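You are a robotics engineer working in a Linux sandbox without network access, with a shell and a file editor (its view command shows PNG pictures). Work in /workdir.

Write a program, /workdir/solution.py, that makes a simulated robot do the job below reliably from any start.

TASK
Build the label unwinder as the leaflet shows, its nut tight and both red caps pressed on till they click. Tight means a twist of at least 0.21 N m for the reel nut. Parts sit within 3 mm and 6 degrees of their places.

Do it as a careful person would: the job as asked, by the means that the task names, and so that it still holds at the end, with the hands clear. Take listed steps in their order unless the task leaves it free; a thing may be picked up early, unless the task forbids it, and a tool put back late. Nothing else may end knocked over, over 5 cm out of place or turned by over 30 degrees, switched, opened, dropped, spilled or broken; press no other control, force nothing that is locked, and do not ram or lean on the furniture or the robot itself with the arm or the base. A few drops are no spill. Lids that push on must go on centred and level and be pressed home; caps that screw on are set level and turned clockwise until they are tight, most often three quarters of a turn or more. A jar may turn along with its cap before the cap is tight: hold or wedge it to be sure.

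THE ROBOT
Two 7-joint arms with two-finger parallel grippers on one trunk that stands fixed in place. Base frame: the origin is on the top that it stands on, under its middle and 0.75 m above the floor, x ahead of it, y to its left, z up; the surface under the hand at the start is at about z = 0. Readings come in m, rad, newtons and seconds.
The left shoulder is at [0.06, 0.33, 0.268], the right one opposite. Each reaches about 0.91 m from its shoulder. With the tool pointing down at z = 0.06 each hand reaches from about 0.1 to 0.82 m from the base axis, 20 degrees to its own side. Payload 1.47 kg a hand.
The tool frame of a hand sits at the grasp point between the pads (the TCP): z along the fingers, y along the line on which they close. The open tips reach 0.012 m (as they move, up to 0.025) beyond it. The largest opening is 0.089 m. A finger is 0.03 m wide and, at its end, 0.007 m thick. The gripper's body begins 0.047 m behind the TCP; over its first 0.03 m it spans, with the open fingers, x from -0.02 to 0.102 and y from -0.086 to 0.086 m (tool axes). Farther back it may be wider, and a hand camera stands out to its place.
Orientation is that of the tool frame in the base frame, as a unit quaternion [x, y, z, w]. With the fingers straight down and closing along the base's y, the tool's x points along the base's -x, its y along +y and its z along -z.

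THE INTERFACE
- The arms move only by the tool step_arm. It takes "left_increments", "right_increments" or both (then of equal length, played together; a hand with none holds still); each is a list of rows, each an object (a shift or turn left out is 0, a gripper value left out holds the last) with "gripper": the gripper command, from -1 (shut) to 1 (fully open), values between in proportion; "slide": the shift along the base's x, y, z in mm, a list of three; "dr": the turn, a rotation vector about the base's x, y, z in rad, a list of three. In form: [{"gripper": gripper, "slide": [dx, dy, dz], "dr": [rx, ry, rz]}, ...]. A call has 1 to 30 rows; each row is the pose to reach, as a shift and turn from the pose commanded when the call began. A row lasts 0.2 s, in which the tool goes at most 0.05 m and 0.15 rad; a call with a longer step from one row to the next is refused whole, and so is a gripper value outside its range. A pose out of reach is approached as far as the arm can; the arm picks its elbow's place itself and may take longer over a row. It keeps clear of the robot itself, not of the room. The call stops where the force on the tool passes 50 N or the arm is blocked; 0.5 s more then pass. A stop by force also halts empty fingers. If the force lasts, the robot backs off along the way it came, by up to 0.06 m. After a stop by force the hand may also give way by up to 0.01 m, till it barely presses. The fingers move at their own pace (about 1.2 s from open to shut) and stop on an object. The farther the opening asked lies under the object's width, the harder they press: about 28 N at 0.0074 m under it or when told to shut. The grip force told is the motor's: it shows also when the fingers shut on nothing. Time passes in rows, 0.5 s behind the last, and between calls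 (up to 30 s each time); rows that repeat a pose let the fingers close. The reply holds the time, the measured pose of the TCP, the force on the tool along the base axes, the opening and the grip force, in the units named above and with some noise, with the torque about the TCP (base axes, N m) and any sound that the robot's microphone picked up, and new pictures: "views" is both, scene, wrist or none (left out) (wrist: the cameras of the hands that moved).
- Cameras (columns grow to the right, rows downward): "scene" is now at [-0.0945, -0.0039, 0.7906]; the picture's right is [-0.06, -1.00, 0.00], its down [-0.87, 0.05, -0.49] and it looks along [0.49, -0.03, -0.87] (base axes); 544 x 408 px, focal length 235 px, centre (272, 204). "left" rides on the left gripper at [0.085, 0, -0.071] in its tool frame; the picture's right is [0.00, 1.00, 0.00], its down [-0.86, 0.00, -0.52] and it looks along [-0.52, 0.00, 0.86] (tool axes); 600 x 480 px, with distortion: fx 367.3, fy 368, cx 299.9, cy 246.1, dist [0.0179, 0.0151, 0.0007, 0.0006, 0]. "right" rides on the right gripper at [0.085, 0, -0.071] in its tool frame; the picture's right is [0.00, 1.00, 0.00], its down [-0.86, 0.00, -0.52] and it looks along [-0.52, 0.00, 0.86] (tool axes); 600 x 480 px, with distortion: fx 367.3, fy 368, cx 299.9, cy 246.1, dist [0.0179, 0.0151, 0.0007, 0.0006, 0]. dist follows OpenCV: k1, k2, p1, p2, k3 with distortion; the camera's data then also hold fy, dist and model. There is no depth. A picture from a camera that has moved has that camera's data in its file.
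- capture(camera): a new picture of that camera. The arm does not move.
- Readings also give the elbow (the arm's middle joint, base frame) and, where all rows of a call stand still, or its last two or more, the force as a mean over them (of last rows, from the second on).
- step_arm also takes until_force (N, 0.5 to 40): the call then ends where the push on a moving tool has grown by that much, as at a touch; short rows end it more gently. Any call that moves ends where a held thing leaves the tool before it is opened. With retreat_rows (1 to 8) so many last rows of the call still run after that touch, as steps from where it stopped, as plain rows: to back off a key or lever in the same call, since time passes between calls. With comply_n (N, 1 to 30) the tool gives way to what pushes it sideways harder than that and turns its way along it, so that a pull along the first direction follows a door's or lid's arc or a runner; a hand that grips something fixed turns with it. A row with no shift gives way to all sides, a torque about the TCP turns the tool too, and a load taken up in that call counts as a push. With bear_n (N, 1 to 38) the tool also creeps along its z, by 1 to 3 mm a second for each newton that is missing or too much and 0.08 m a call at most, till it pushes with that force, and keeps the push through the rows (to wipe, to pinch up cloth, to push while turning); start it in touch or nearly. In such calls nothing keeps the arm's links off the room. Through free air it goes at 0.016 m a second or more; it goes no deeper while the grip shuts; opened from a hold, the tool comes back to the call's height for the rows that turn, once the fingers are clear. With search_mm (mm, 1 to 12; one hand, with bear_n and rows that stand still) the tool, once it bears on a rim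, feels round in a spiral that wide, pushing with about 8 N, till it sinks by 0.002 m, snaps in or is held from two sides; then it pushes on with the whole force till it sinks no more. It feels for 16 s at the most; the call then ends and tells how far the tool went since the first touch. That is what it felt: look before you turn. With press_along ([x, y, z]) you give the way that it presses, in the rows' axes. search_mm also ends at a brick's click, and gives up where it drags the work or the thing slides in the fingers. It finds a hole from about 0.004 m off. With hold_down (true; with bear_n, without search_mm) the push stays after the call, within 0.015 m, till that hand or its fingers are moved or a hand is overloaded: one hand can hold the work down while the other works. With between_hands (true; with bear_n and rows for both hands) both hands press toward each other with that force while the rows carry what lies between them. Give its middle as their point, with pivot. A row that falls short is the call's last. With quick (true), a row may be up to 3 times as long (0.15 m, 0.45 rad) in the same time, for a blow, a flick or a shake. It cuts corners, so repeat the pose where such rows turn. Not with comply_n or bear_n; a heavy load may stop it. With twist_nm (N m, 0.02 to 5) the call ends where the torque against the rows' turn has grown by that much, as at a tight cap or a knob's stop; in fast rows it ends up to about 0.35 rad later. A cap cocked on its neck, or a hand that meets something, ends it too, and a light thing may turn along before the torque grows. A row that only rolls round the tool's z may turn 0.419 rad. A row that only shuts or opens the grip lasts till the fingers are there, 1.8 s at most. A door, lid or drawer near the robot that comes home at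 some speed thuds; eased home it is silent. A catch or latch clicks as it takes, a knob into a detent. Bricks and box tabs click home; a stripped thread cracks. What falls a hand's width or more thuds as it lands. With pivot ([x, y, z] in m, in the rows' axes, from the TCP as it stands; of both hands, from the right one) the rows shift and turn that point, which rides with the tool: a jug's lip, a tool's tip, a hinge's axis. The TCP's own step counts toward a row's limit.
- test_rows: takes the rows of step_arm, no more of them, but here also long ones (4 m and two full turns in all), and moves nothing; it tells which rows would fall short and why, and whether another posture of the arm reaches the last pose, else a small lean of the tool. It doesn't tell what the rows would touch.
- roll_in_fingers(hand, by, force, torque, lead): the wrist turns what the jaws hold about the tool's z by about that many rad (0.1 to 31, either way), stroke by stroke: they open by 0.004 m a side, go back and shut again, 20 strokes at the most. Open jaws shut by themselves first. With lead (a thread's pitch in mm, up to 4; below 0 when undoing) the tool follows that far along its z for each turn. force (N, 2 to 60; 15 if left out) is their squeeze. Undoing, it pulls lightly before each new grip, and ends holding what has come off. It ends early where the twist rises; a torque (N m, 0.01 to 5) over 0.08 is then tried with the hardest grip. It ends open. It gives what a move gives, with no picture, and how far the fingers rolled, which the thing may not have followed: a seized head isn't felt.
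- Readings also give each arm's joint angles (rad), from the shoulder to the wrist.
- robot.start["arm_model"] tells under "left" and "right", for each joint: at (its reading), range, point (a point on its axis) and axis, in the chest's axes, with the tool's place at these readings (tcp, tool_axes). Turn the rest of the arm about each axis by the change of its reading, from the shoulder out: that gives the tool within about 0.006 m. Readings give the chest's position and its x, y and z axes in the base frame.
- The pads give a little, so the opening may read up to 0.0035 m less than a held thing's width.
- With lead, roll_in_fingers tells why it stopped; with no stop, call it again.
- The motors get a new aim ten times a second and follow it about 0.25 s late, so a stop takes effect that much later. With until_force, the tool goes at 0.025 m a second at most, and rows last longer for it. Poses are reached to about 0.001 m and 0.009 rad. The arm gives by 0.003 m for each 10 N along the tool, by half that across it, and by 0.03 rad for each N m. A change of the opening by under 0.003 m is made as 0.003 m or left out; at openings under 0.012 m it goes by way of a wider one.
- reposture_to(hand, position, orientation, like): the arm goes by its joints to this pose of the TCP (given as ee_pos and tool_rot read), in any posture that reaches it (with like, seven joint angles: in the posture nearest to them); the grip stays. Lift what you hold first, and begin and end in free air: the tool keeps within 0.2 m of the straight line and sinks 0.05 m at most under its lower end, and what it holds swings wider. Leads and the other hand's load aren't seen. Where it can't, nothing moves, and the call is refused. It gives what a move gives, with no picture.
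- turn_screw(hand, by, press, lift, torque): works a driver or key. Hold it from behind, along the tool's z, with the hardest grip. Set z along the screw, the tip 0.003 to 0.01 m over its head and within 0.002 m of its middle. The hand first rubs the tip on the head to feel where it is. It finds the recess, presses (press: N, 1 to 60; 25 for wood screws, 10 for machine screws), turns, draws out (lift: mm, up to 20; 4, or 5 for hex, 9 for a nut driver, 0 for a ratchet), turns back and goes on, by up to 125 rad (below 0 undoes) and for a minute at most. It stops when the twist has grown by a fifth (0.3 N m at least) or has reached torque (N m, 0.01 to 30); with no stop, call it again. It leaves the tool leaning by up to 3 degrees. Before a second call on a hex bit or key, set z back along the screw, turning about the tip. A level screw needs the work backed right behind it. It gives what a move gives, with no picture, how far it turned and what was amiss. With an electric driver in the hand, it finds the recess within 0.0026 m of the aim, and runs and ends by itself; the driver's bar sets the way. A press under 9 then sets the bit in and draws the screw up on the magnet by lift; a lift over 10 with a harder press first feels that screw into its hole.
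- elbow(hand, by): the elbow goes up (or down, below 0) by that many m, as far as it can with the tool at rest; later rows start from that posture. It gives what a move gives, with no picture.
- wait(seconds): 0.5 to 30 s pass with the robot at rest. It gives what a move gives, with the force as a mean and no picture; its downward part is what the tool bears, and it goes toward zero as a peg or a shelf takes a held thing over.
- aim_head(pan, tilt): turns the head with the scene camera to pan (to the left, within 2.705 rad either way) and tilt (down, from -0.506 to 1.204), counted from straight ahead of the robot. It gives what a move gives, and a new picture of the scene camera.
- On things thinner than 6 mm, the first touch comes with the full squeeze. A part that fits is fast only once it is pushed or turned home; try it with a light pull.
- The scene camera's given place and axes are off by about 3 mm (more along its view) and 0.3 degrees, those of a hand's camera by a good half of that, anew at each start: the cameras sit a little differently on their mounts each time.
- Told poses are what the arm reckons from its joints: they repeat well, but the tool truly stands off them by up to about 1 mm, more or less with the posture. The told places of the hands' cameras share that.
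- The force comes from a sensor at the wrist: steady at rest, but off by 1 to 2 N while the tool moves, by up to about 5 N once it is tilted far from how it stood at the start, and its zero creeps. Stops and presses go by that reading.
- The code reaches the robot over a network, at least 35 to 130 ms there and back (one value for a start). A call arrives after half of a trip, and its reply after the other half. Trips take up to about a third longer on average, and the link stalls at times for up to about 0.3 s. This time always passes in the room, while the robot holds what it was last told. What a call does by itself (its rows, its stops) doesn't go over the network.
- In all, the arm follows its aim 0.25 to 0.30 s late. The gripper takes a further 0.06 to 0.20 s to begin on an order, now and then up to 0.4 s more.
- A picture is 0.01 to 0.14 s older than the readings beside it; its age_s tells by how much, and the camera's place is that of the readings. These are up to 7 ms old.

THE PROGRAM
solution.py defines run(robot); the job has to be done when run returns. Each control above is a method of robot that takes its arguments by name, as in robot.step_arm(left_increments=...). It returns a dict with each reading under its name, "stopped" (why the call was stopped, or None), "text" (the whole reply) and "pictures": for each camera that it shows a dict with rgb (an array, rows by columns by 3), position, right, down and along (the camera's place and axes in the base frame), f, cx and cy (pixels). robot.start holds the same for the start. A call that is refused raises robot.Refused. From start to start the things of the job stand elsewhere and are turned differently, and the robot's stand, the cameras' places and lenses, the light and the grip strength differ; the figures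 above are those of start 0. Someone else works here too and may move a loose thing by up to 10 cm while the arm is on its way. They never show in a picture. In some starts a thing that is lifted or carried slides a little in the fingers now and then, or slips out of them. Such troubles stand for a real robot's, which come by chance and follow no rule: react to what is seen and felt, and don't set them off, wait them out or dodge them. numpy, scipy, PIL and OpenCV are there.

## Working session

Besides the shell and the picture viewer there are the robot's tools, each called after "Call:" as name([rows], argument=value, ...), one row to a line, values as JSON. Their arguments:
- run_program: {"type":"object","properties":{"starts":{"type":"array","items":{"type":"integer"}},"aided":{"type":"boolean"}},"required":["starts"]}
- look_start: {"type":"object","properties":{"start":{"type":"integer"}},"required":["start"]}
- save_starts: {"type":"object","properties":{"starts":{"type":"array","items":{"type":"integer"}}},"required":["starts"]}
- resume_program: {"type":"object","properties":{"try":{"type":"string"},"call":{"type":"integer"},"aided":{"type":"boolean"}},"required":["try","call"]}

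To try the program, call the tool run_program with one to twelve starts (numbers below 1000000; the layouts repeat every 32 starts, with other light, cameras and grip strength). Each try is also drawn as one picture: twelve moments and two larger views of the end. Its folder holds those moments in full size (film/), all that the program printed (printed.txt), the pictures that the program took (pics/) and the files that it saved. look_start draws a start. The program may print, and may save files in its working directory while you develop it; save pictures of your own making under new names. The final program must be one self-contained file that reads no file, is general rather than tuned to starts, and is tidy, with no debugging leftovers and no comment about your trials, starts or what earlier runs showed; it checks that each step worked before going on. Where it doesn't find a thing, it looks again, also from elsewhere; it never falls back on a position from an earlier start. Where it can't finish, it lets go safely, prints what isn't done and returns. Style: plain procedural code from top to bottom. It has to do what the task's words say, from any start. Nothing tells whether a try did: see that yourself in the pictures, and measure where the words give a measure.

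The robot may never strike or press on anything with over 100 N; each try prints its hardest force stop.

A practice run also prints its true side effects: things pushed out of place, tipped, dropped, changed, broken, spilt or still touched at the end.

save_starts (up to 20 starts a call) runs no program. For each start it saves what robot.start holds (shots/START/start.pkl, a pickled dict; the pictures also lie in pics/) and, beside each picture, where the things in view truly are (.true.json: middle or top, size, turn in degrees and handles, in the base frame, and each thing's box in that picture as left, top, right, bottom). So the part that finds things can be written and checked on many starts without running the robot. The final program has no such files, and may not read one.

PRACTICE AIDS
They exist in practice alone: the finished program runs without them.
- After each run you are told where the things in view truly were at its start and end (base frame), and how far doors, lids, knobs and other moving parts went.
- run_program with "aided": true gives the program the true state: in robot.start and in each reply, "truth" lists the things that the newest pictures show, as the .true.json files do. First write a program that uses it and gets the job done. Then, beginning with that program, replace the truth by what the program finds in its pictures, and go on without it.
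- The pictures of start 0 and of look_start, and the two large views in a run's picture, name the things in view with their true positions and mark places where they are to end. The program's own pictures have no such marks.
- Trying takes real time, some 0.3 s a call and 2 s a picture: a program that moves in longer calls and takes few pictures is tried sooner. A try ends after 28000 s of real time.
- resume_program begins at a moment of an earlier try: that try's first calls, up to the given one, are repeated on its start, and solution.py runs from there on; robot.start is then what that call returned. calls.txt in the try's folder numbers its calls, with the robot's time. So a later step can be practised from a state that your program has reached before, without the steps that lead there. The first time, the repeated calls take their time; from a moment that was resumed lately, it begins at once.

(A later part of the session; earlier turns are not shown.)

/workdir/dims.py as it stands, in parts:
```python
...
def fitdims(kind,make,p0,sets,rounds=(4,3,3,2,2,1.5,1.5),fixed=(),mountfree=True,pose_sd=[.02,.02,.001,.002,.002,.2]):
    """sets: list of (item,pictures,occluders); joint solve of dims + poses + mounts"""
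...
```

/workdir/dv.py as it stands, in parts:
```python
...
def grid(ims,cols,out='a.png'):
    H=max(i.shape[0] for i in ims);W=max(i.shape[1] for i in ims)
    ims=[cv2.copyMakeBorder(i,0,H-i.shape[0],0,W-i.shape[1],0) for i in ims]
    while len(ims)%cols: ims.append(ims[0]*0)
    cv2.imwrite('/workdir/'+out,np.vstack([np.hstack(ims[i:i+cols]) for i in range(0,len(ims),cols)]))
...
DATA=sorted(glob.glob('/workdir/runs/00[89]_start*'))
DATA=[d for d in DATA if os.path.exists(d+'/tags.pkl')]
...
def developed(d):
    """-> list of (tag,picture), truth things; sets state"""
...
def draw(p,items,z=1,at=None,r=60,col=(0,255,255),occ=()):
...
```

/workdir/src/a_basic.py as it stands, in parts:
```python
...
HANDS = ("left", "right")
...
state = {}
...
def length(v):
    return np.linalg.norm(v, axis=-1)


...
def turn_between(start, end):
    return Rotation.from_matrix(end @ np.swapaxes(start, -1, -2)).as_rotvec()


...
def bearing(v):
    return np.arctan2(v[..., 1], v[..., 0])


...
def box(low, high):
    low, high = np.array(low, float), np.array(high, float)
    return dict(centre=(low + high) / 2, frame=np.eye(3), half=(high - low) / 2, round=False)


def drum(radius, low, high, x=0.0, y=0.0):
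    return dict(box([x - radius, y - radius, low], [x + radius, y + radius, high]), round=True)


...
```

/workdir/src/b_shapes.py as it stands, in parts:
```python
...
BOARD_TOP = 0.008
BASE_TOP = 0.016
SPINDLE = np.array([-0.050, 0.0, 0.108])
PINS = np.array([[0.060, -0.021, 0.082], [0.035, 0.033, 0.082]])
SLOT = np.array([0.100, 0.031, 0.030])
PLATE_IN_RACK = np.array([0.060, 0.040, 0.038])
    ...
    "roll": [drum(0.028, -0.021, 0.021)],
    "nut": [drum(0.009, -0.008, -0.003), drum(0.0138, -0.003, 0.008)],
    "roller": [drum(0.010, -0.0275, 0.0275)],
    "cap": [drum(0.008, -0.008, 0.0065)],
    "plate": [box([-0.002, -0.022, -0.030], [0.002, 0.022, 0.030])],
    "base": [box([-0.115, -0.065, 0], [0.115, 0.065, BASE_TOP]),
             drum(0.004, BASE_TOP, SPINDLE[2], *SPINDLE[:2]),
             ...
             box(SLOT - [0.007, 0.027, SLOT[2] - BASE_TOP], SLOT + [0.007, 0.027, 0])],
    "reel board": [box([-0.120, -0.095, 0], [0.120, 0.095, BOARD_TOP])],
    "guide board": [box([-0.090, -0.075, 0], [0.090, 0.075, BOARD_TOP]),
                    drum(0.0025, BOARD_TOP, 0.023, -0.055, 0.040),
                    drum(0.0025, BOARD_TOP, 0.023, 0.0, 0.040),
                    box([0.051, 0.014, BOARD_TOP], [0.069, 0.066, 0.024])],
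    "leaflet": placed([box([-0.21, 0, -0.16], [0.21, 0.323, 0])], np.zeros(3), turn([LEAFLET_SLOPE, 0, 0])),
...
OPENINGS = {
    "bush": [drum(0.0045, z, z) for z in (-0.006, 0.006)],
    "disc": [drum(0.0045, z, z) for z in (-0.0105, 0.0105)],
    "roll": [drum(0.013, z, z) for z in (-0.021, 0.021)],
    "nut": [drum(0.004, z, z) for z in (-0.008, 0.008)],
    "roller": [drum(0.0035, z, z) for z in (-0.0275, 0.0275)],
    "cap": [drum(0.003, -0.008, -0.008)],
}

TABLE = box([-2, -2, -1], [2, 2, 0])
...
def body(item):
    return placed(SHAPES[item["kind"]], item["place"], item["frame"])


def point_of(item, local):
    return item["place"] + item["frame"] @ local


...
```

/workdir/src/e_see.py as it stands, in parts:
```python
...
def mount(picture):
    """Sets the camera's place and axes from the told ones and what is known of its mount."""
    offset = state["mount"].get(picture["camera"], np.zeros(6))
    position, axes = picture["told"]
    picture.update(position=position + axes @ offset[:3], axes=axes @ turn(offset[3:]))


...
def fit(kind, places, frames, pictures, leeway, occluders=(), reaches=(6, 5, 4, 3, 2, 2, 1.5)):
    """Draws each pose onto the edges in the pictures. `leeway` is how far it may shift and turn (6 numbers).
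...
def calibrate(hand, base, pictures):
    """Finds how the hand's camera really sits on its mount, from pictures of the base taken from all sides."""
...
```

View /workdir/a.png

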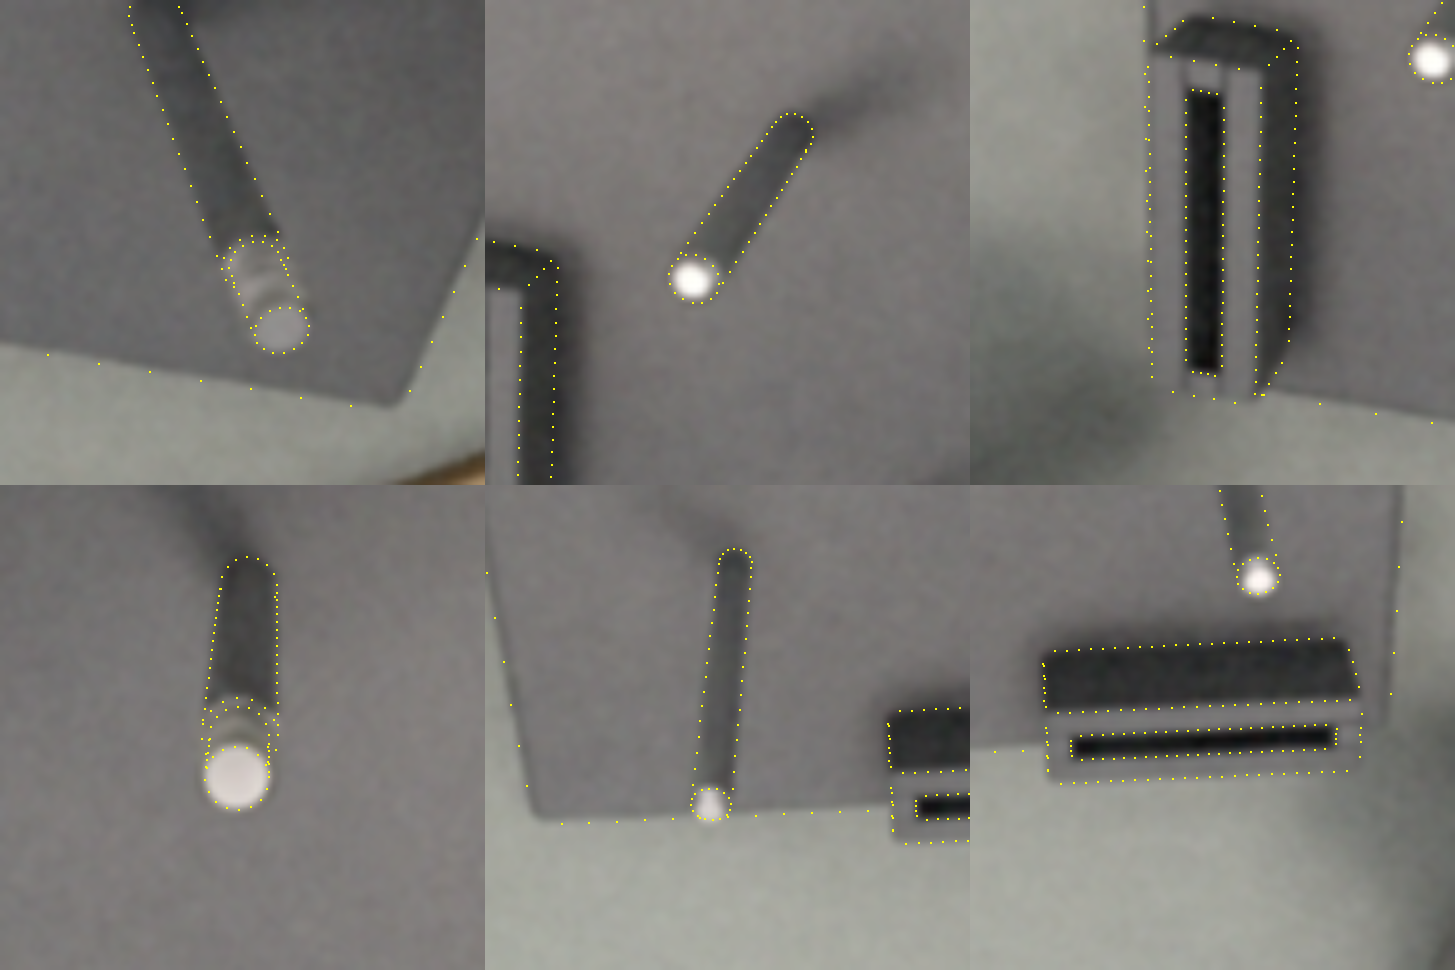

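```bash
cd /workdir && cat > t2.py <<'E'
from dims import *
sets=[];tr=[]
for d in DATA:
    D,th=developed(d); b=[t for t in th if t['kind']=='base'][0]
    for h in HANDS:
        Q=[p for t,p in D if t[0]=='base' and p['camera']==h]
        if Q: sets.append((dict(b),Q,[s for t in th if t['kind']=='leaflet' for s in body(t)])); tr.append((d[-7:],h,b))
def make(hx,hy,bot,top,sr,sh,tr,tz,pr,pz,khx,khy,kz,ix,iy,ay,by,ky):
    return [box([-hx,-hy,bot],[hx,hy,top]),drum(sr,.016,sh,-.05,0),drum(tr,sh,tz,-.05,0),drum(pr,.016,pz,.06,ay),drum(pr,.016,pz,.035,by),box([.1-khx,ky-khy,.016],[.1+khx,ky+khy,kz])],[box([.1-ix,ky-iy,kz],[.1+ix,ky+iy,kz])]
p0=dict(hx=.115,hy=.065,bot=0,top=.0155,sr=.004,sh=.094,tr=.003,tz=.108,pr=.003,pz=.080,khx=.0077,khy=.027,kz=.034,ix=.0025,iy=.0225,ay=-.022,by=.032,ky=.029)
p,offs=fitdims('base',make,p0,sets,rounds=(5,4,3,3,2,2,1.5,1.5,1.5),fixed=('kz',))
print(np.mean(offs,0)*1000,np.std(offs,0)*1000)
print(np.mean([it['place'] for it,_,_ in sets],0)[2], np.std([it['place']-b['place'] for (it,_,_),(_,_,b) in zip(sets,tr)],0))
ims=[]
it,P,_=sets[9]
for p in P[:2]:
    for X in ([.115,.065,.01],[-.115,.065,.01],[-.115,-.065,.01],[.115,-.065,.01]): ims.append(draw(p,[it],6,point_of(it,X),30))
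grid(ims,4)
E
python3 t2.py
```

```text
base rms 0.414 {'hx': 114.96, 'hy': 65.08, 'bot': 7.81, 'top': 14.43, 'sr': 3.86, 'sh': 93.89, 'tr': 3.0, 'tz': 108.65, 'pr': 2.8, 'pz': 80.79, 'khx': 7.68, 'khy': 26.8, 'kz': 34.0, 'ix': 2.66, 'iy': 22.6, 'ay': -22.04, 'by': 31.92, 'ky': 29.02}
[0.0242 0.875  0.157  0.2687 0.4529 0.2239] [0.9783 1.2812 1.1298 1.6508 2.4944 1.6961]
-8.582290167920495e-05 [0.0006 0.0004 0.0003]
```

View /workdir/a.png

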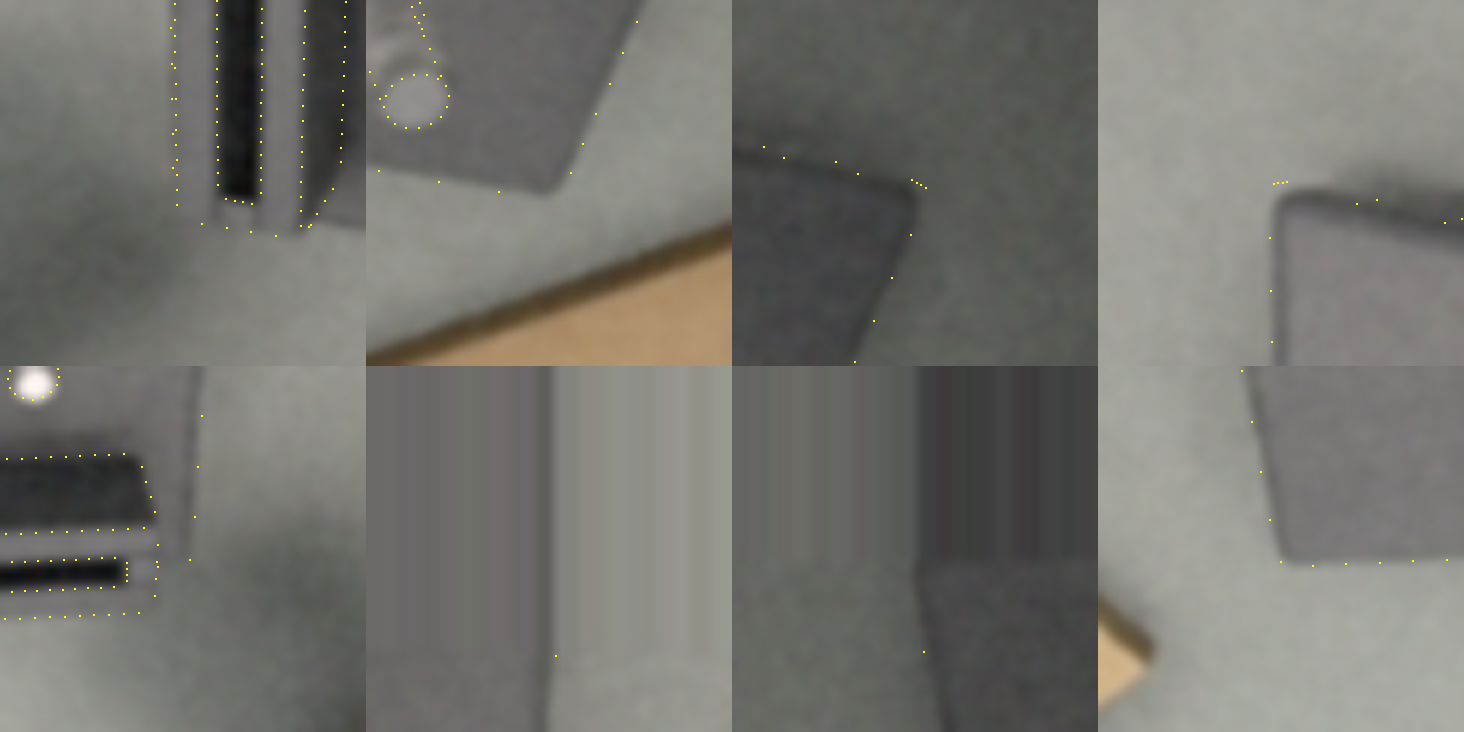

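```bash
cd /workdir && python3 - <<'E'
s=open('src/b_shapes.py').read()
s=s.replace("PINS = np.array([[0.060, -0.021, 0.082], [0.035, 0.033, 0.082]])","PINS = np.array([[0.060, -0.022, 0.082], [0.035, 0.032, 0.082]])").replace("SLOT = np.array([0.100, 0.031, 0.030])","SLOT = np.array([0.100, 0.029, 0.034])")
old=s[s.index('    "base": [box'):s.index('    "reel board": [')]
new='''    "base": [box([-0.115, -0.065, 0.0075], [0.115, 0.065, 0.0145]),
             drum(0.0039, BASE_TOP, 0.094, *SPINDLE[:2]), drum(0.003, 0.094, 0.1086, *SPINDLE[:2]),
             drum(0.0028, BASE_TOP, 0.0808, *PINS[0, :2]), drum(0.0028, BASE_TOP, 0.0808, *PINS[1, :2]),
             box(SLOT - [0.0077, 0.0268, SLOT[2] - BASE_TOP], SLOT + [0.0077, 0.0268, 0])],
'''
s=s.replace(old,new).replace('''    "cap": [drum(0.003, -0.008, -0.008)],
''','''    "cap": [drum(0.003, -0.008, -0.008)],
    "base": [box(SLOT - [0.00265, 0.0226, 0], SLOT + [0.00265, 0.0226, 0])],
''')
open('src/b_shapes.py','w').write(s)
E
cat > cache.py <<'E'
from dv import *
# develop + calibrate all data sets; cache (rgb as uint8)
def prepared(d):
    D,th=developed(d); b=[t for t in th if t['kind']=='base'][0]; state['things']=[t for t in th if t['kind'] in('leaflet','base')]
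    for h in HANDS:
        Q=[p for t,p in D if t[0]=='base' and p['camera']==h]
        if Q: calibrate(h,b,Q)
    for t,p in D: mount(p)
    return D,th
def views_of(D,it): return [p for t,p in D if t[0]==it['kind'] and length((t[1]-it['place'])[:2])<.004]
E
cat > t3.py <<'E'
from dims import *
from cache import *
S={}
for d in DATA:
    D,th=prepared(d)
    for it in th:
        if it['tilt']==0 and it['kind'] not in('base','leaflet'):
            P=[{k:v for k,v in p.items() if k not in('chroma','light')} for p in views_of(D,it)]
            if len(P)==2 and len(S.get(it['kind'],[]))<9: S.setdefault(it['kind'],[]).append((dict(it),P,[s for t in th if t is not it and t['tilt']==0 and t['kind'] not in('reel board','guide board') for s in body(t)]))
M={
'bush':(lambda r,h,b:([drum(r,-h,h)],[drum(b,z,z) for z in(-h,h)]),dict(r=.016,h=.006,b=.0045)),
'disc':(lambda r,z0,z1,hr,z2,b:([drum(r,z0,z1),drum(hr,z1,z2)],[drum(b,z,z) for z in(z0,z2)]),dict(r=.048,z0=-.0105,z1=-.0075,hr=.012,z2=.0105,b=.0045)),
'roll':(lambda r,h,b,c:([drum(r,-h,h)],[drum(x,z,z) for z in(-h,h) for x in (b,c)]),dict(r=.028,h=.021,b=.0128,c=.0148)),
'nut':(lambda r,cr,z1,z2,b:([drum(cr,-.008,z1),drum(r,z1,z2)],[drum(b,z,z) for z in(-.008,z2)]),dict(r=.0138,cr=.009,z1=-.003,z2=.008,b=.004)),
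'roller':(lambda r,h,b:([drum(r,-h,h)],[drum(b,z,z) for z in(-h,h)]),dict(r=.01,h=.0275,b=.0035)),
'cap':(lambda r,z0,z1:([drum(r,z0,z1)],[drum(.003,z0,z0)]),dict(r=.008,z0=-.008,z1=.0055)),
'plate':(lambda x,y,z:([box([-x,-y,-.03],[x,y,z])],[]),dict(x=.002,y=.022,z=.03)),
'guide board':(lambda x,y,z0,z,pr,pz,ax,ay,bx,by,rx,ry,hx,hy,rz,ix:([box([-x,-y,z0],[x,y,z]),drum(pr,.008,pz,ax,ay),drum(pr,.008,pz,bx,by),box([rx-hx,ry-hy,.008],[rx-ix,ry+hy,rz]),box([rx+ix,ry-hy,.008],[rx+hx,ry+hy,rz])],[]),dict(x=.09,y=.075,z0=0,z=.008,pr=.0025,pz=.023,ax=-.055,ay=.04,bx=0,by=.04,rx=.06,ry=.04,hx=.009,hy=.026,rz=.024,ix=.003)),
'reel board':(lambda x,y,z0,z:([box([-x,-y,z0],[x,y,z])],[]),dict(x=.12,y=.095,z0=0,z=.008)),
}
ims=[]
for k,(mk,p0) in M.items():
    z0=[it['place'][2] for it,_,_ in S[k]]
    for it,_,_ in S[k]:
        if k in('disc','roller'): it['place']=it['place']-[0,0,.0005]
    fitdims(k,mk,p0,S[k],mountfree=False,pose_sd=[.005,.005,.0003,.002,.002,.2 if 'board' in k or k=='plate' else .001])
    it,P,occ=S[k][3]
    for p in P: ims.append(draw(p,[it],3,point_of(it,PLATE_IN_RACK-[.02,0,.02]) if k=='guide board' else it['place'],60,occ=occ))
grid(ims[:16],4)
E
python3 t3.py
```

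```text
bush rms 0.448 {'r': 16.0, 'h': 5.91, 'b': 4.35}
disc rms 0.395 {'r': 48.16, 'z0': -8.63, 'z1': -7.68, 'hr': 11.96, 'z2': 10.51, 'b': 4.37}
roll rms 0.419 {'r': 28.08, 'h': 20.97, 'b': 12.61, 'c': 14.38}
nut rms 0.405 {'r': 13.74, 'cr': 10.04, 'z1': -2.75, 'z2': 8.08, 'b': 4.1}
roller rms 0.444 {'r': 9.96, 'h': 28.13, 'b': 3.37}
cap rms 0.388 {'r': 7.92, 'z0': -7.45, 'z1': 6.57}
plate rms 0.572 {'x': 1.46, 'y': 21.78, 'z': 29.75}
guide board rms 0.491 {'x': 89.38, 'y': 74.4, 'z0': 1.89, 'z': 8.17, 'pr': 2.34, 'pz': 23.92, 'ax': -55.13, 'ay': 40.05, 'bx': 0.16, 'by': 40.05, 'rx': 60.15, 'ry': 40.05, 'hx': 8.64, 'hy': 27.63, 'rz': 21.34, 'ix': 3.19}
reel board rms 0.372 {'x': 119.62, 'y': 94.6, 'z0': 6.87, 'z': 7.15}
```

View /workdir/a.png

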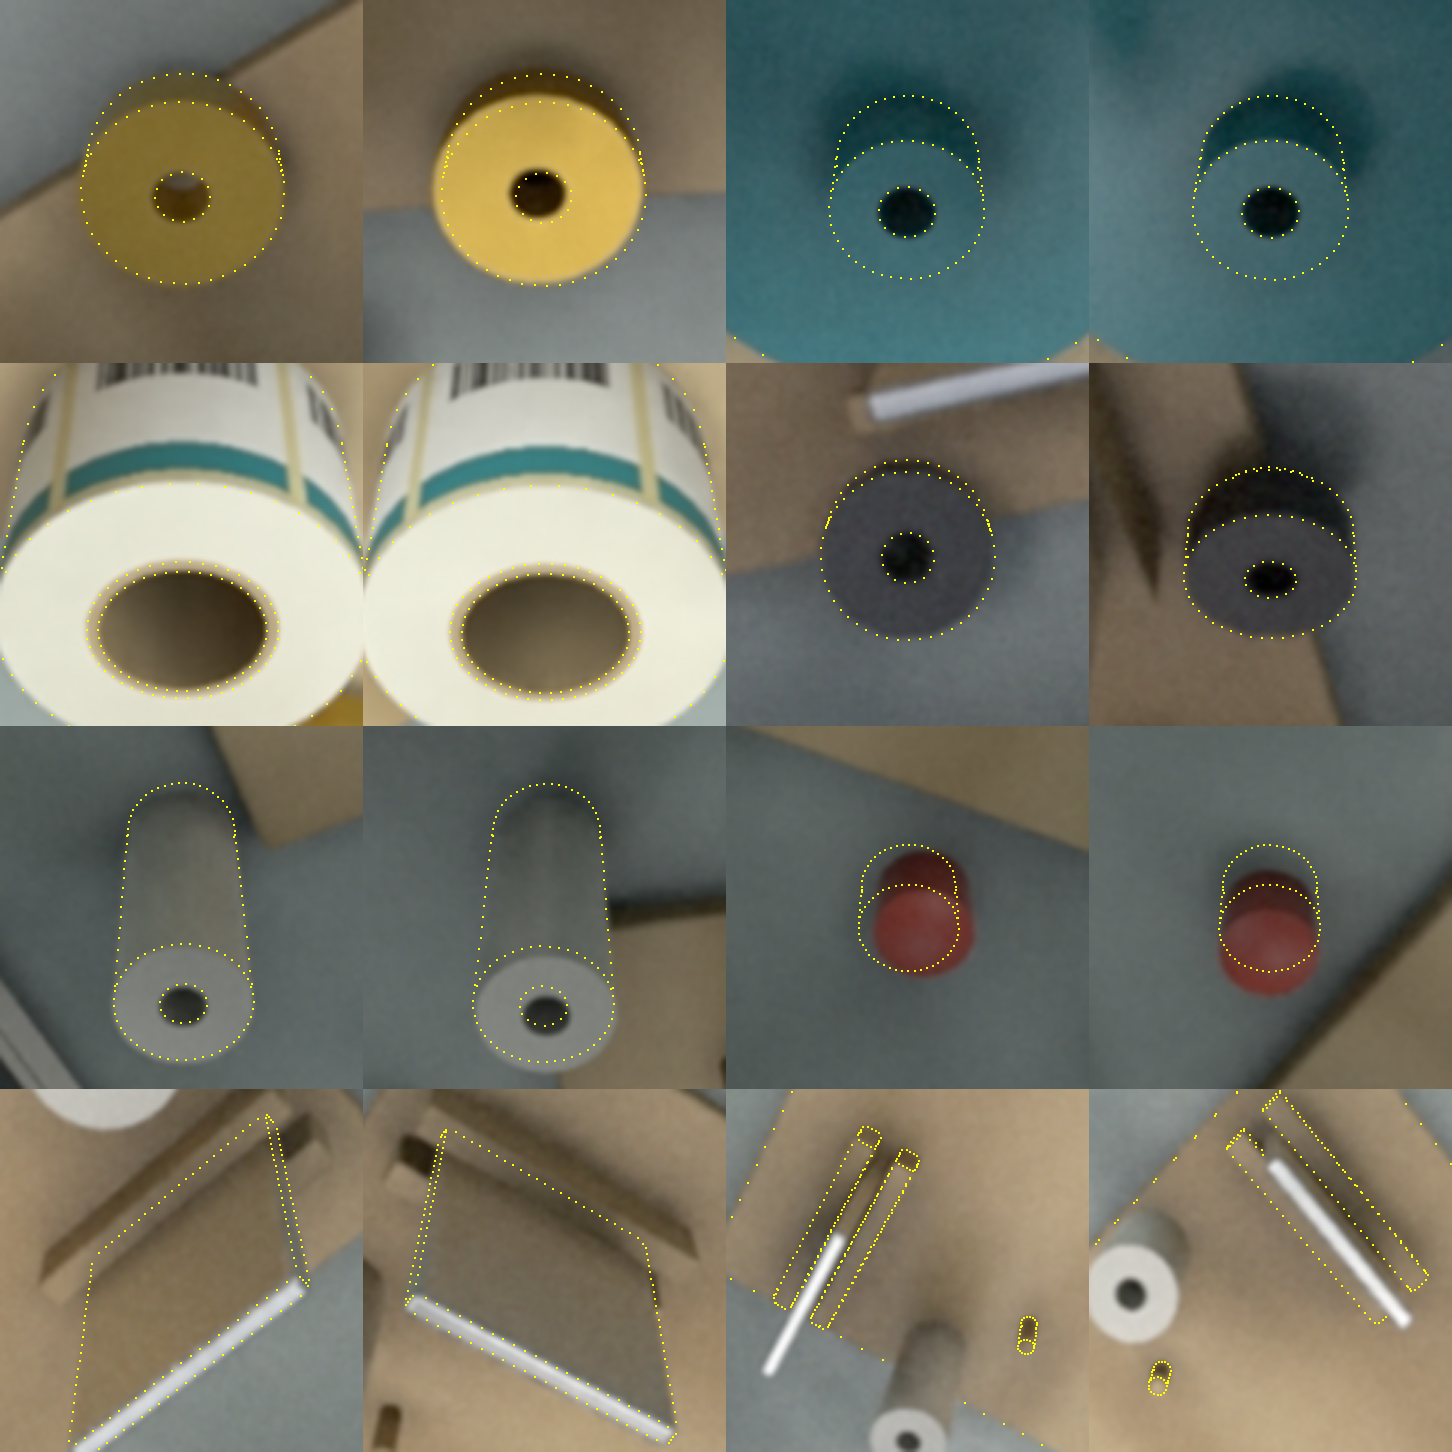

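```bash
cd /workdir && python3 - <<'E'
s=open('src/b_shapes.py').read()
def rep(a,b):
    global s
    assert a in s,a
    s=s.replace(a,b)
rep('drum(0.009, -0.008, -0.003), drum(0.0138, -0.003, 0.008)','drum(0.0095, -0.008, -0.003), drum(0.0138, -0.003, 0.008)')
rep('drum(0.008, -0.008, 0.0065)','drum(0.008, -0.008, 0.006)')
rep('"bush": [drum(0.0045','"bush": [drum(0.0044');rep('"disc": [drum(0.0045','"disc": [drum(0.0044')
rep('[drum(0.013, z, z) for z in (-0.021, 0.021)]','[drum(radius, z, z) for z in (-0.021, 0.021) for radius in (0.0126, 0.0144)]')
rep('drum(0.004, z, z)','drum(0.0041, z, z)');rep('drum(0.0035, z, z)','drum(0.0034, z, z)')
rep('''                    drum(0.0025, BOARD_TOP, 0.023, -0.055, 0.040),
                    drum(0.0025, BOARD_TOP, 0.023, 0.0, 0.040),
                    box([0.051, 0.014, BOARD_TOP], [0.069, 0.066, 0.024])],''','''                    drum(0.0024, BOARD_TOP, 0.024, -0.055, 0.040), drum(0.0024, BOARD_TOP, 0.024, 0.0, 0.040),
                    box([0.0514, 0.0123, BOARD_TOP], [0.0568, 0.0677, 0.0218]),
                    box([0.0632, 0.0123, BOARD_TOP], [0.0686, 0.0677, 0.0218])],''')
open('src/b_shapes.py','w').write(s)
E
cat > t3.py <<'E'
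from cache import *
for d in DATA:
    D,th=prepared(d); o=[]
    for it in th:
        if it['tilt']==0 and it['kind'] not in('base','leaflet','reel board','guide board'):
            P=views_of(D,it)
            if len(P)<2: continue
            occ=[s for t in th if t is not it and t['tilt']==0 and t['kind'] not in('reel board',) for s in body(t)]
            pl,fr,sup=fit(it['kind'],it['place'],it['frame'],P,[.01]*3+[.003,.003,.1 if it['kind']=='plate' else .001],occ,(10,8,6,5,4,3,2,2,1.5))
            o.append(f"{it['kind'][:4]}{((pl[0]-it['place'])*1000).round(1).tolist()}{sup[0]:.2f}")
    print(d[-7:],' '.join(o).replace(', ',','))
E
python3 t3.py
```

```text
_start0 disc[-0.2,-1.1,-1.4]0.52 disc[-0.4,-1.2,-1.2]0.61 roll[0.1,-1.0,-1.0]0.62 roll[0.7,0.1,0.2]0.79 plat[1.1,-0.1,-1.1]0.52 nut[0.7,-0.0,0.5]0.83 cap[0.5,0.0,0.6]0.83 cap[1.2,-0.1,1.1]0.83
start26 disc[-0.7,0.1,0.6]0.74 disc[-0.3,0.2,0.1]0.71 roll[-1.0,-0.2,1.0]0.83 bush[-0.3,0.1,1.1]0.76 roll[-0.2,0.7,0.7]0.80 plat[0.1,0.7,0.5]0.55 cap[0.1,1.1,0.6]0.78
start48 disc[-0.3,1.0,-0.3]0.83 disc[-0.8,0.4,-0.1]0.82 roll[-0.7,1.0,0.1]0.84 bush[-0.0,1.1,0.1]0.82 roll[-1.6,0.4,2.3]0.72 roll[-1.3,0.1,2.6]0.70 plat[-0.7,-0.9,-1.2]0.45 nut[-1.0,0.5,3.9]0.67 cap[-1.8,0.8,3.7]0.74
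start68 disc[0.3,-0.4,-0.9]0.79 disc[-0.1,0.1,-0.9]0.83 roll[0.0,0.2,-0.2]0.74 roll[0.3,0.7,0.3]0.82 roll[0.1,0.2,0.8]0.85 plat[0.2,0.2,-0.1]0.42 cap[0.2,-0.3,0.6]0.83 cap[-0.1,0.3,0.8]0.84
start69 disc[0.3,0.4,-0.4]0.80 disc[0.1,-0.6,-0.1]0.79 roll[-0.4,0.3,0.2]0.84 bush[-0.1,-0.3,0.5]0.80 roll[-0.4,0.1,-0.0]0.80 roll[0.0,-0.2,-0.4]0.80 plat[0.3,-0.4,-0.4]0.45 cap[-0.5,0.1,0.5]0.85 cap[0.3,0.7,0.6]0.85
start75 disc[1.1,1.2,-1.1]0.44 disc[1.6,1.2,-0.9]0.44 bush[0.6,0.4,-0.7]0.49 roll[0.9,1.1,-0.8]0.47 roll[1.3,0.2,-0.5]0.53 plat[1.0,0.4,-1.1]0.51 cap[1.0,0.0,-0.6]0.61 cap[1.4,0.1,-0.4]0.61
start76 disc[2.0,-0.7,-1.7]0.75 disc[2.0,-0.5,-1.5]0.73 roll[1.3,0.1,-0.9]0.81 bush[1.3,0.2,-0.8]0.86 plat[0.7,-0.2,-0.5]0.49 nut[0.3,0.0,-0.2]0.85 cap[0.1,0.4,-0.7]0.82
start84 disc[0.4,0.1,-0.8]0.72 disc[0.1,0.2,-0.9]0.72 roll[0.1,-0.5,-0.0]0.70 bush[0.2,0.3,0.2]0.83 roll[0.1,-0.2,-0.5]0.64 plat[-0.4,-0.0,-0.5]0.45 nut[0.3,0.1,-0.4]0.80 cap[-0.3,0.1,-0.5]0.78 cap[0.3,-0.1,0.2]0.81
start85 disc[0.1,0.1,0.5]0.75 disc[-1.0,0.6,0.5]0.77 roll[-0.6,0.1,1.0]0.83 roll[-0.6,0.2,0.4]0.77 roll[0.3,0.1,0.4]0.78 plat[0.4,0.5,0.9]0.65 cap[-0.3,1.3,1.3]0.84 cap[-0.2,0.7,1.0]0.83
start86 disc[0.2,-0.4,-0.7]0.66 disc[0.8,-0.1,-0.4]0.67 roll[0.3,-0.7,0.0]0.71 bush[0.5,0.1,-0.8]0.80 roll[0.3,-0.3,0.1]0.76 plat[-0.7,-0.1,-0.4]0.43 nut[0.1,-0.3,0.4]0.83 cap[-0.1,0.1,0.4]0.83 cap[-0.4,0.6,0.7]0.81
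start89 disc[0.2,0.1,0.8]0.74 disc[0.0,0.6,0.1]0.76 roll[0.0,0.8,1.1]0.83 roll[0.0,-0.0,0.3]0.79 plat[0.0,0.6,0.3]0.47 nut[-0.1,0.5,1.0]0.84 cap[-0.1,-0.3,0.6]0.85
start92 disc[0.2,0.1,-1.2]0.56 disc[0.4,-0.2,-1.0]0.53 roll[-0.2,0.0,-0.1]0.74 bush[0.4,-0.2,-1.0]0.71 roll[0.2,-0.4,-1.4]0.75 plat[-0.9,-0.8,-1.9]0.54 nut[-0.2,-0.5,-0.5]0.84 cap[-0.1,-0.5,-1.1]0.79
start95 disc[0.7,-0.5,-3.6]0.50 roll[0.0,0.6,-3.5]0.64 bush[-0.3,0.1,-3.9]0.60 roll[-0.9,-0.6,-2.8]0.48 plat[0.3,-0.7,-2.2]0.58 cap[-1.1,-0.6,-3.4]0.61 cap[0.4,-0.2,-3.0]0.72
```

```bash
cd /workdir && cat > t4.py <<'E'
from cache import *
for d in [DATA[i] for i in (2,5,6,12)]:
    D,th=developed(d); b=[t for t in th if t['kind']=='base'][0]; occ=[s for t in th if t['kind']=='leaflet' for s in body(t)]
    print(d[-7:],b['place'],b['yaw'])
    for t,p in D:
        if t[0]!='base': continue
        pl,fr,sup=fit('base',b['place'],b['frame'],[p],[.01]*3+[.02,.02,.05],occ,(10,8,6,5,4,3,2,2,1.5,1.5))
        T=p['tool'][1]; e=pl[0]-b['place']; r=turn_between(b['frame'],fr[0])
        print('  ',p['camera'],'yaw',round(np.degrees(bearing(T[:,0]))),'lean',round(np.degrees(np.arcsin(T[2,0]))),'z',p['position'][2].round(2),'err',(e*1000).round(1),(r*1000).round(1),'tool',(e@T*1000).round(1),(r@T*1000).round(1),sup.round(2))
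    o=[]
    for it in th:
        if it['tilt']==0 and it['kind'] in('disc','roll','bush','nut'):
            for p in views_of(D,it):
                pl,fr,sup=fit(it['kind'],it['place'],it['frame'],[p],[.01]*3+[.003,.003,.001],[],(10,8,6,5,4,3,2,2,1.5)); T=p['tool'][1]
                print('     ',it['kind'],p['camera'],'yaw',round(np.degrees(bearing(T[:,0]))),'lean',round(np.degrees(np.arcsin(T[2,0]))),((pl[0]-it['place'])@T*1000).round(1),sup.round(2))
E
python3 t4.py
```

```text
start48 [ 0.372 -0.108  0.   ] -61.0
   left yaw 45 lean 0 z 0.28 err [-1.1 -0.3 -2.1] [4.3 5.1 5.1] tool [-1.  -0.6  2.1] [ 6.6 -0.6 -5.1] [0.8]
   left yaw -60 lean 0 z 0.28 err [-0.9  1.6 -1.8] [ 6.  -0.3  7.3] tool [-1.8 -0.   1.8] [ 3.2 -5.1 -7.3] [0.77]
   left yaw -165 lean 0 z 0.28 err [ 1.   1.2 -2. ] [-1.4  0.9  7.2] tool [-1.2  0.9  2. ] [ 1.1  1.2 -7.2] [0.78]
   right yaw 105 lean 0 z 0.28 err [-0.3 -2.4  0.7] [-0.2  2.3  8.7] tool [-2.3 -1.  -0.7] [ 2.3  0.4 -8.7] [0.81]
   right yaw 0 lean 0 z 0.28 err [-3.3 -1.2  1. ] [-1.7  6.2  8.6] tool [-3.3  1.2 -1. ] [-1.7 -6.2 -8.6] [0.78]
   right yaw -105 lean 0 z 0.28 err [-1.4  1.5  1. ] [-2.1  6.7  8. ] tool [-1.1  1.8 -1. ] [-5.9  3.8 -8.1] [0.72]
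      disc left yaw -105 lean -14 [-1.9  1.   2.1] [0.83]
      disc left yaw -45 lean -14 [-1.8 -0.1  1.8] [0.79]
      disc left yaw -60 lean 0 [-1.8  1.1  1.6] [0.82]
      disc left yaw -165 lean 0 [-0.7  1.2  2.1] [0.83]
      roll left yaw -180 lean 0 [-0.5  1.5  1.7] [0.83]
      roll left yaw -75 lean 0 [-2.1  1.   1.1] [0.83]
      bush left yaw 135 lean 0 [-0.6  1.1  2.2] [0.79]
      bush left yaw -120 lean 0 [-2.4  1.   2.1] [0.84]
      nut right yaw -75 lean 0 [-3.1  1.1 -0.8] [0.83]
      nut right yaw 30 lean 0 [-2.7 -0.4 -1.3] [0.84]
start75 [ 0.265 -0.187  0.   ] 13.0
   right yaw 60 lean 0 z 0.28 err [-0.1  3.5  2.4] [ 0.4  5.7 -5.5] tool [ 3.  -1.9 -2.4] [ 5.2 -2.5  5.5] [0.74]
   right yaw -45 lean 0 z 0.28 err [ 0.2  1.9 -3.6] [ 6.5  0.2 -4.9] tool [-1.2 -1.4  3.6] [ 4.4 -4.7  4.9] [0.51]
   right yaw 165 lean 0 z 0.28 err [-2.6 -1.2  2.8] [-1.8  1.5 -3. ] tool [ 2.2 -1.9 -2.8] [2.1 1.  3. ] [0.76]
      disc right yaw 45 lean 0 [ 4.  -2.  -2.4] [0.67]
      disc right yaw -60 lean 0 [ 2.4 -2.7 -2.4] [0.83]
      disc right yaw -75 lean 0 [ 2.2 -3.1 -2.5] [0.81]
      disc right yaw 30 lean 0 [ 4.  -2.  -2.2] [0.69]
      bush right yaw -180 lean 0 [ 1.7 -1.2 -2.5] [0.79]
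      bush right yaw 30 lean 0 [ 3.6 -1.7 -2.7] [0.84]
start76 [ 0.235 -0.036  0.   ] 139.0
   right yaw 60 lean 0 z 0.28 err [ 2.   1.5 -1.7] [ -0.3   2.3 -13. ] tool [2.2 1.  1.7] [ 1.8 -1.4 13. ] [0.73]
   right yaw -45 lean 0 z 0.28 err [ 1.9 -0.9 -1.9] [ -6.5  -7.5 -11.1] tool [ 2.  -0.7  1.9] [ 0.7  9.9 11.1] [0.79]
   right yaw 165 lean 0 z 0.28 err [-0.6  0.3 -1.7] [ -0.5  -1.1 -11.4] tool [0.7 0.1 1.7] [ 0.2 -1.2 11.4] [0.75]
      disc right yaw 60 lean 0 [2.2 2.2 2.8] [0.78]
      disc right yaw -45 lean 0 [ 3.8 -0.7  2.8] [0.71]
      disc right yaw -75 lean 0 [ 2.9 -1.5  2.4] [0.8]
      disc right yaw 30 lean 0 [3.7 1.6 2.2] [0.73]
      roll right yaw 60 lean 0 [2.5 1.3 2.1] [0.79]
      roll right yaw 165 lean 0 [0.8 0.6 1.9] [0.85]
      bush right yaw 135 lean 0 [0.9 1.2 2.2] [0.82]
      bush right yaw 30 lean 0 [3.  0.5 2.1] [0.83]
      nut right yaw -120 lean 0 [ 1.3 -0.3  2.2] [0.84]
      nut right yaw -15 lean 0 [ 1.9 -0.1  1.6] [0.84]
start95 [ 0.313 -0.159  0.   ] -44.0
   right yaw 105 lean 0 z 0.28 err [ 0.3  1.8 -0.6] [ 15.1 -19.7   1.7] tool [1.7 0.8 0.6] [-22.9   9.4  -1.7] [0.57]
   right yaw 0 lean 0 z 0.28 err [ 1.9  0.1 -3.5] [4.  3.6 0.3] tool [ 1.9 -0.1  3.5] [ 4.  -3.6 -0.3] [0.77]
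   right yaw -105 lean 0 z 0.28 err [-1.8 -2.5 -3.3] [2.1 2.5 1.4] tool [2.9 1.1 3.3] [-2.9 -1.4 -1.4] [0.81]
      disc right yaw -15 lean 0 [2.9 0.6 3.2] [0.78]
      disc right yaw 90 lean 0 [2.2 0.7 3.5] [0.76]
      roll right yaw 90 lean 0 [ 3.1 -0.   3. ] [0.81]
      roll right yaw -165 lean 0 [2.7 0.5 3.2] [0.82]
      bush right yaw -60 lean 0 [2.1 0.3 3.7] [0.82]
      bush right yaw 105 lean 0 [2.9 0.1 3. ] [0.82]
```

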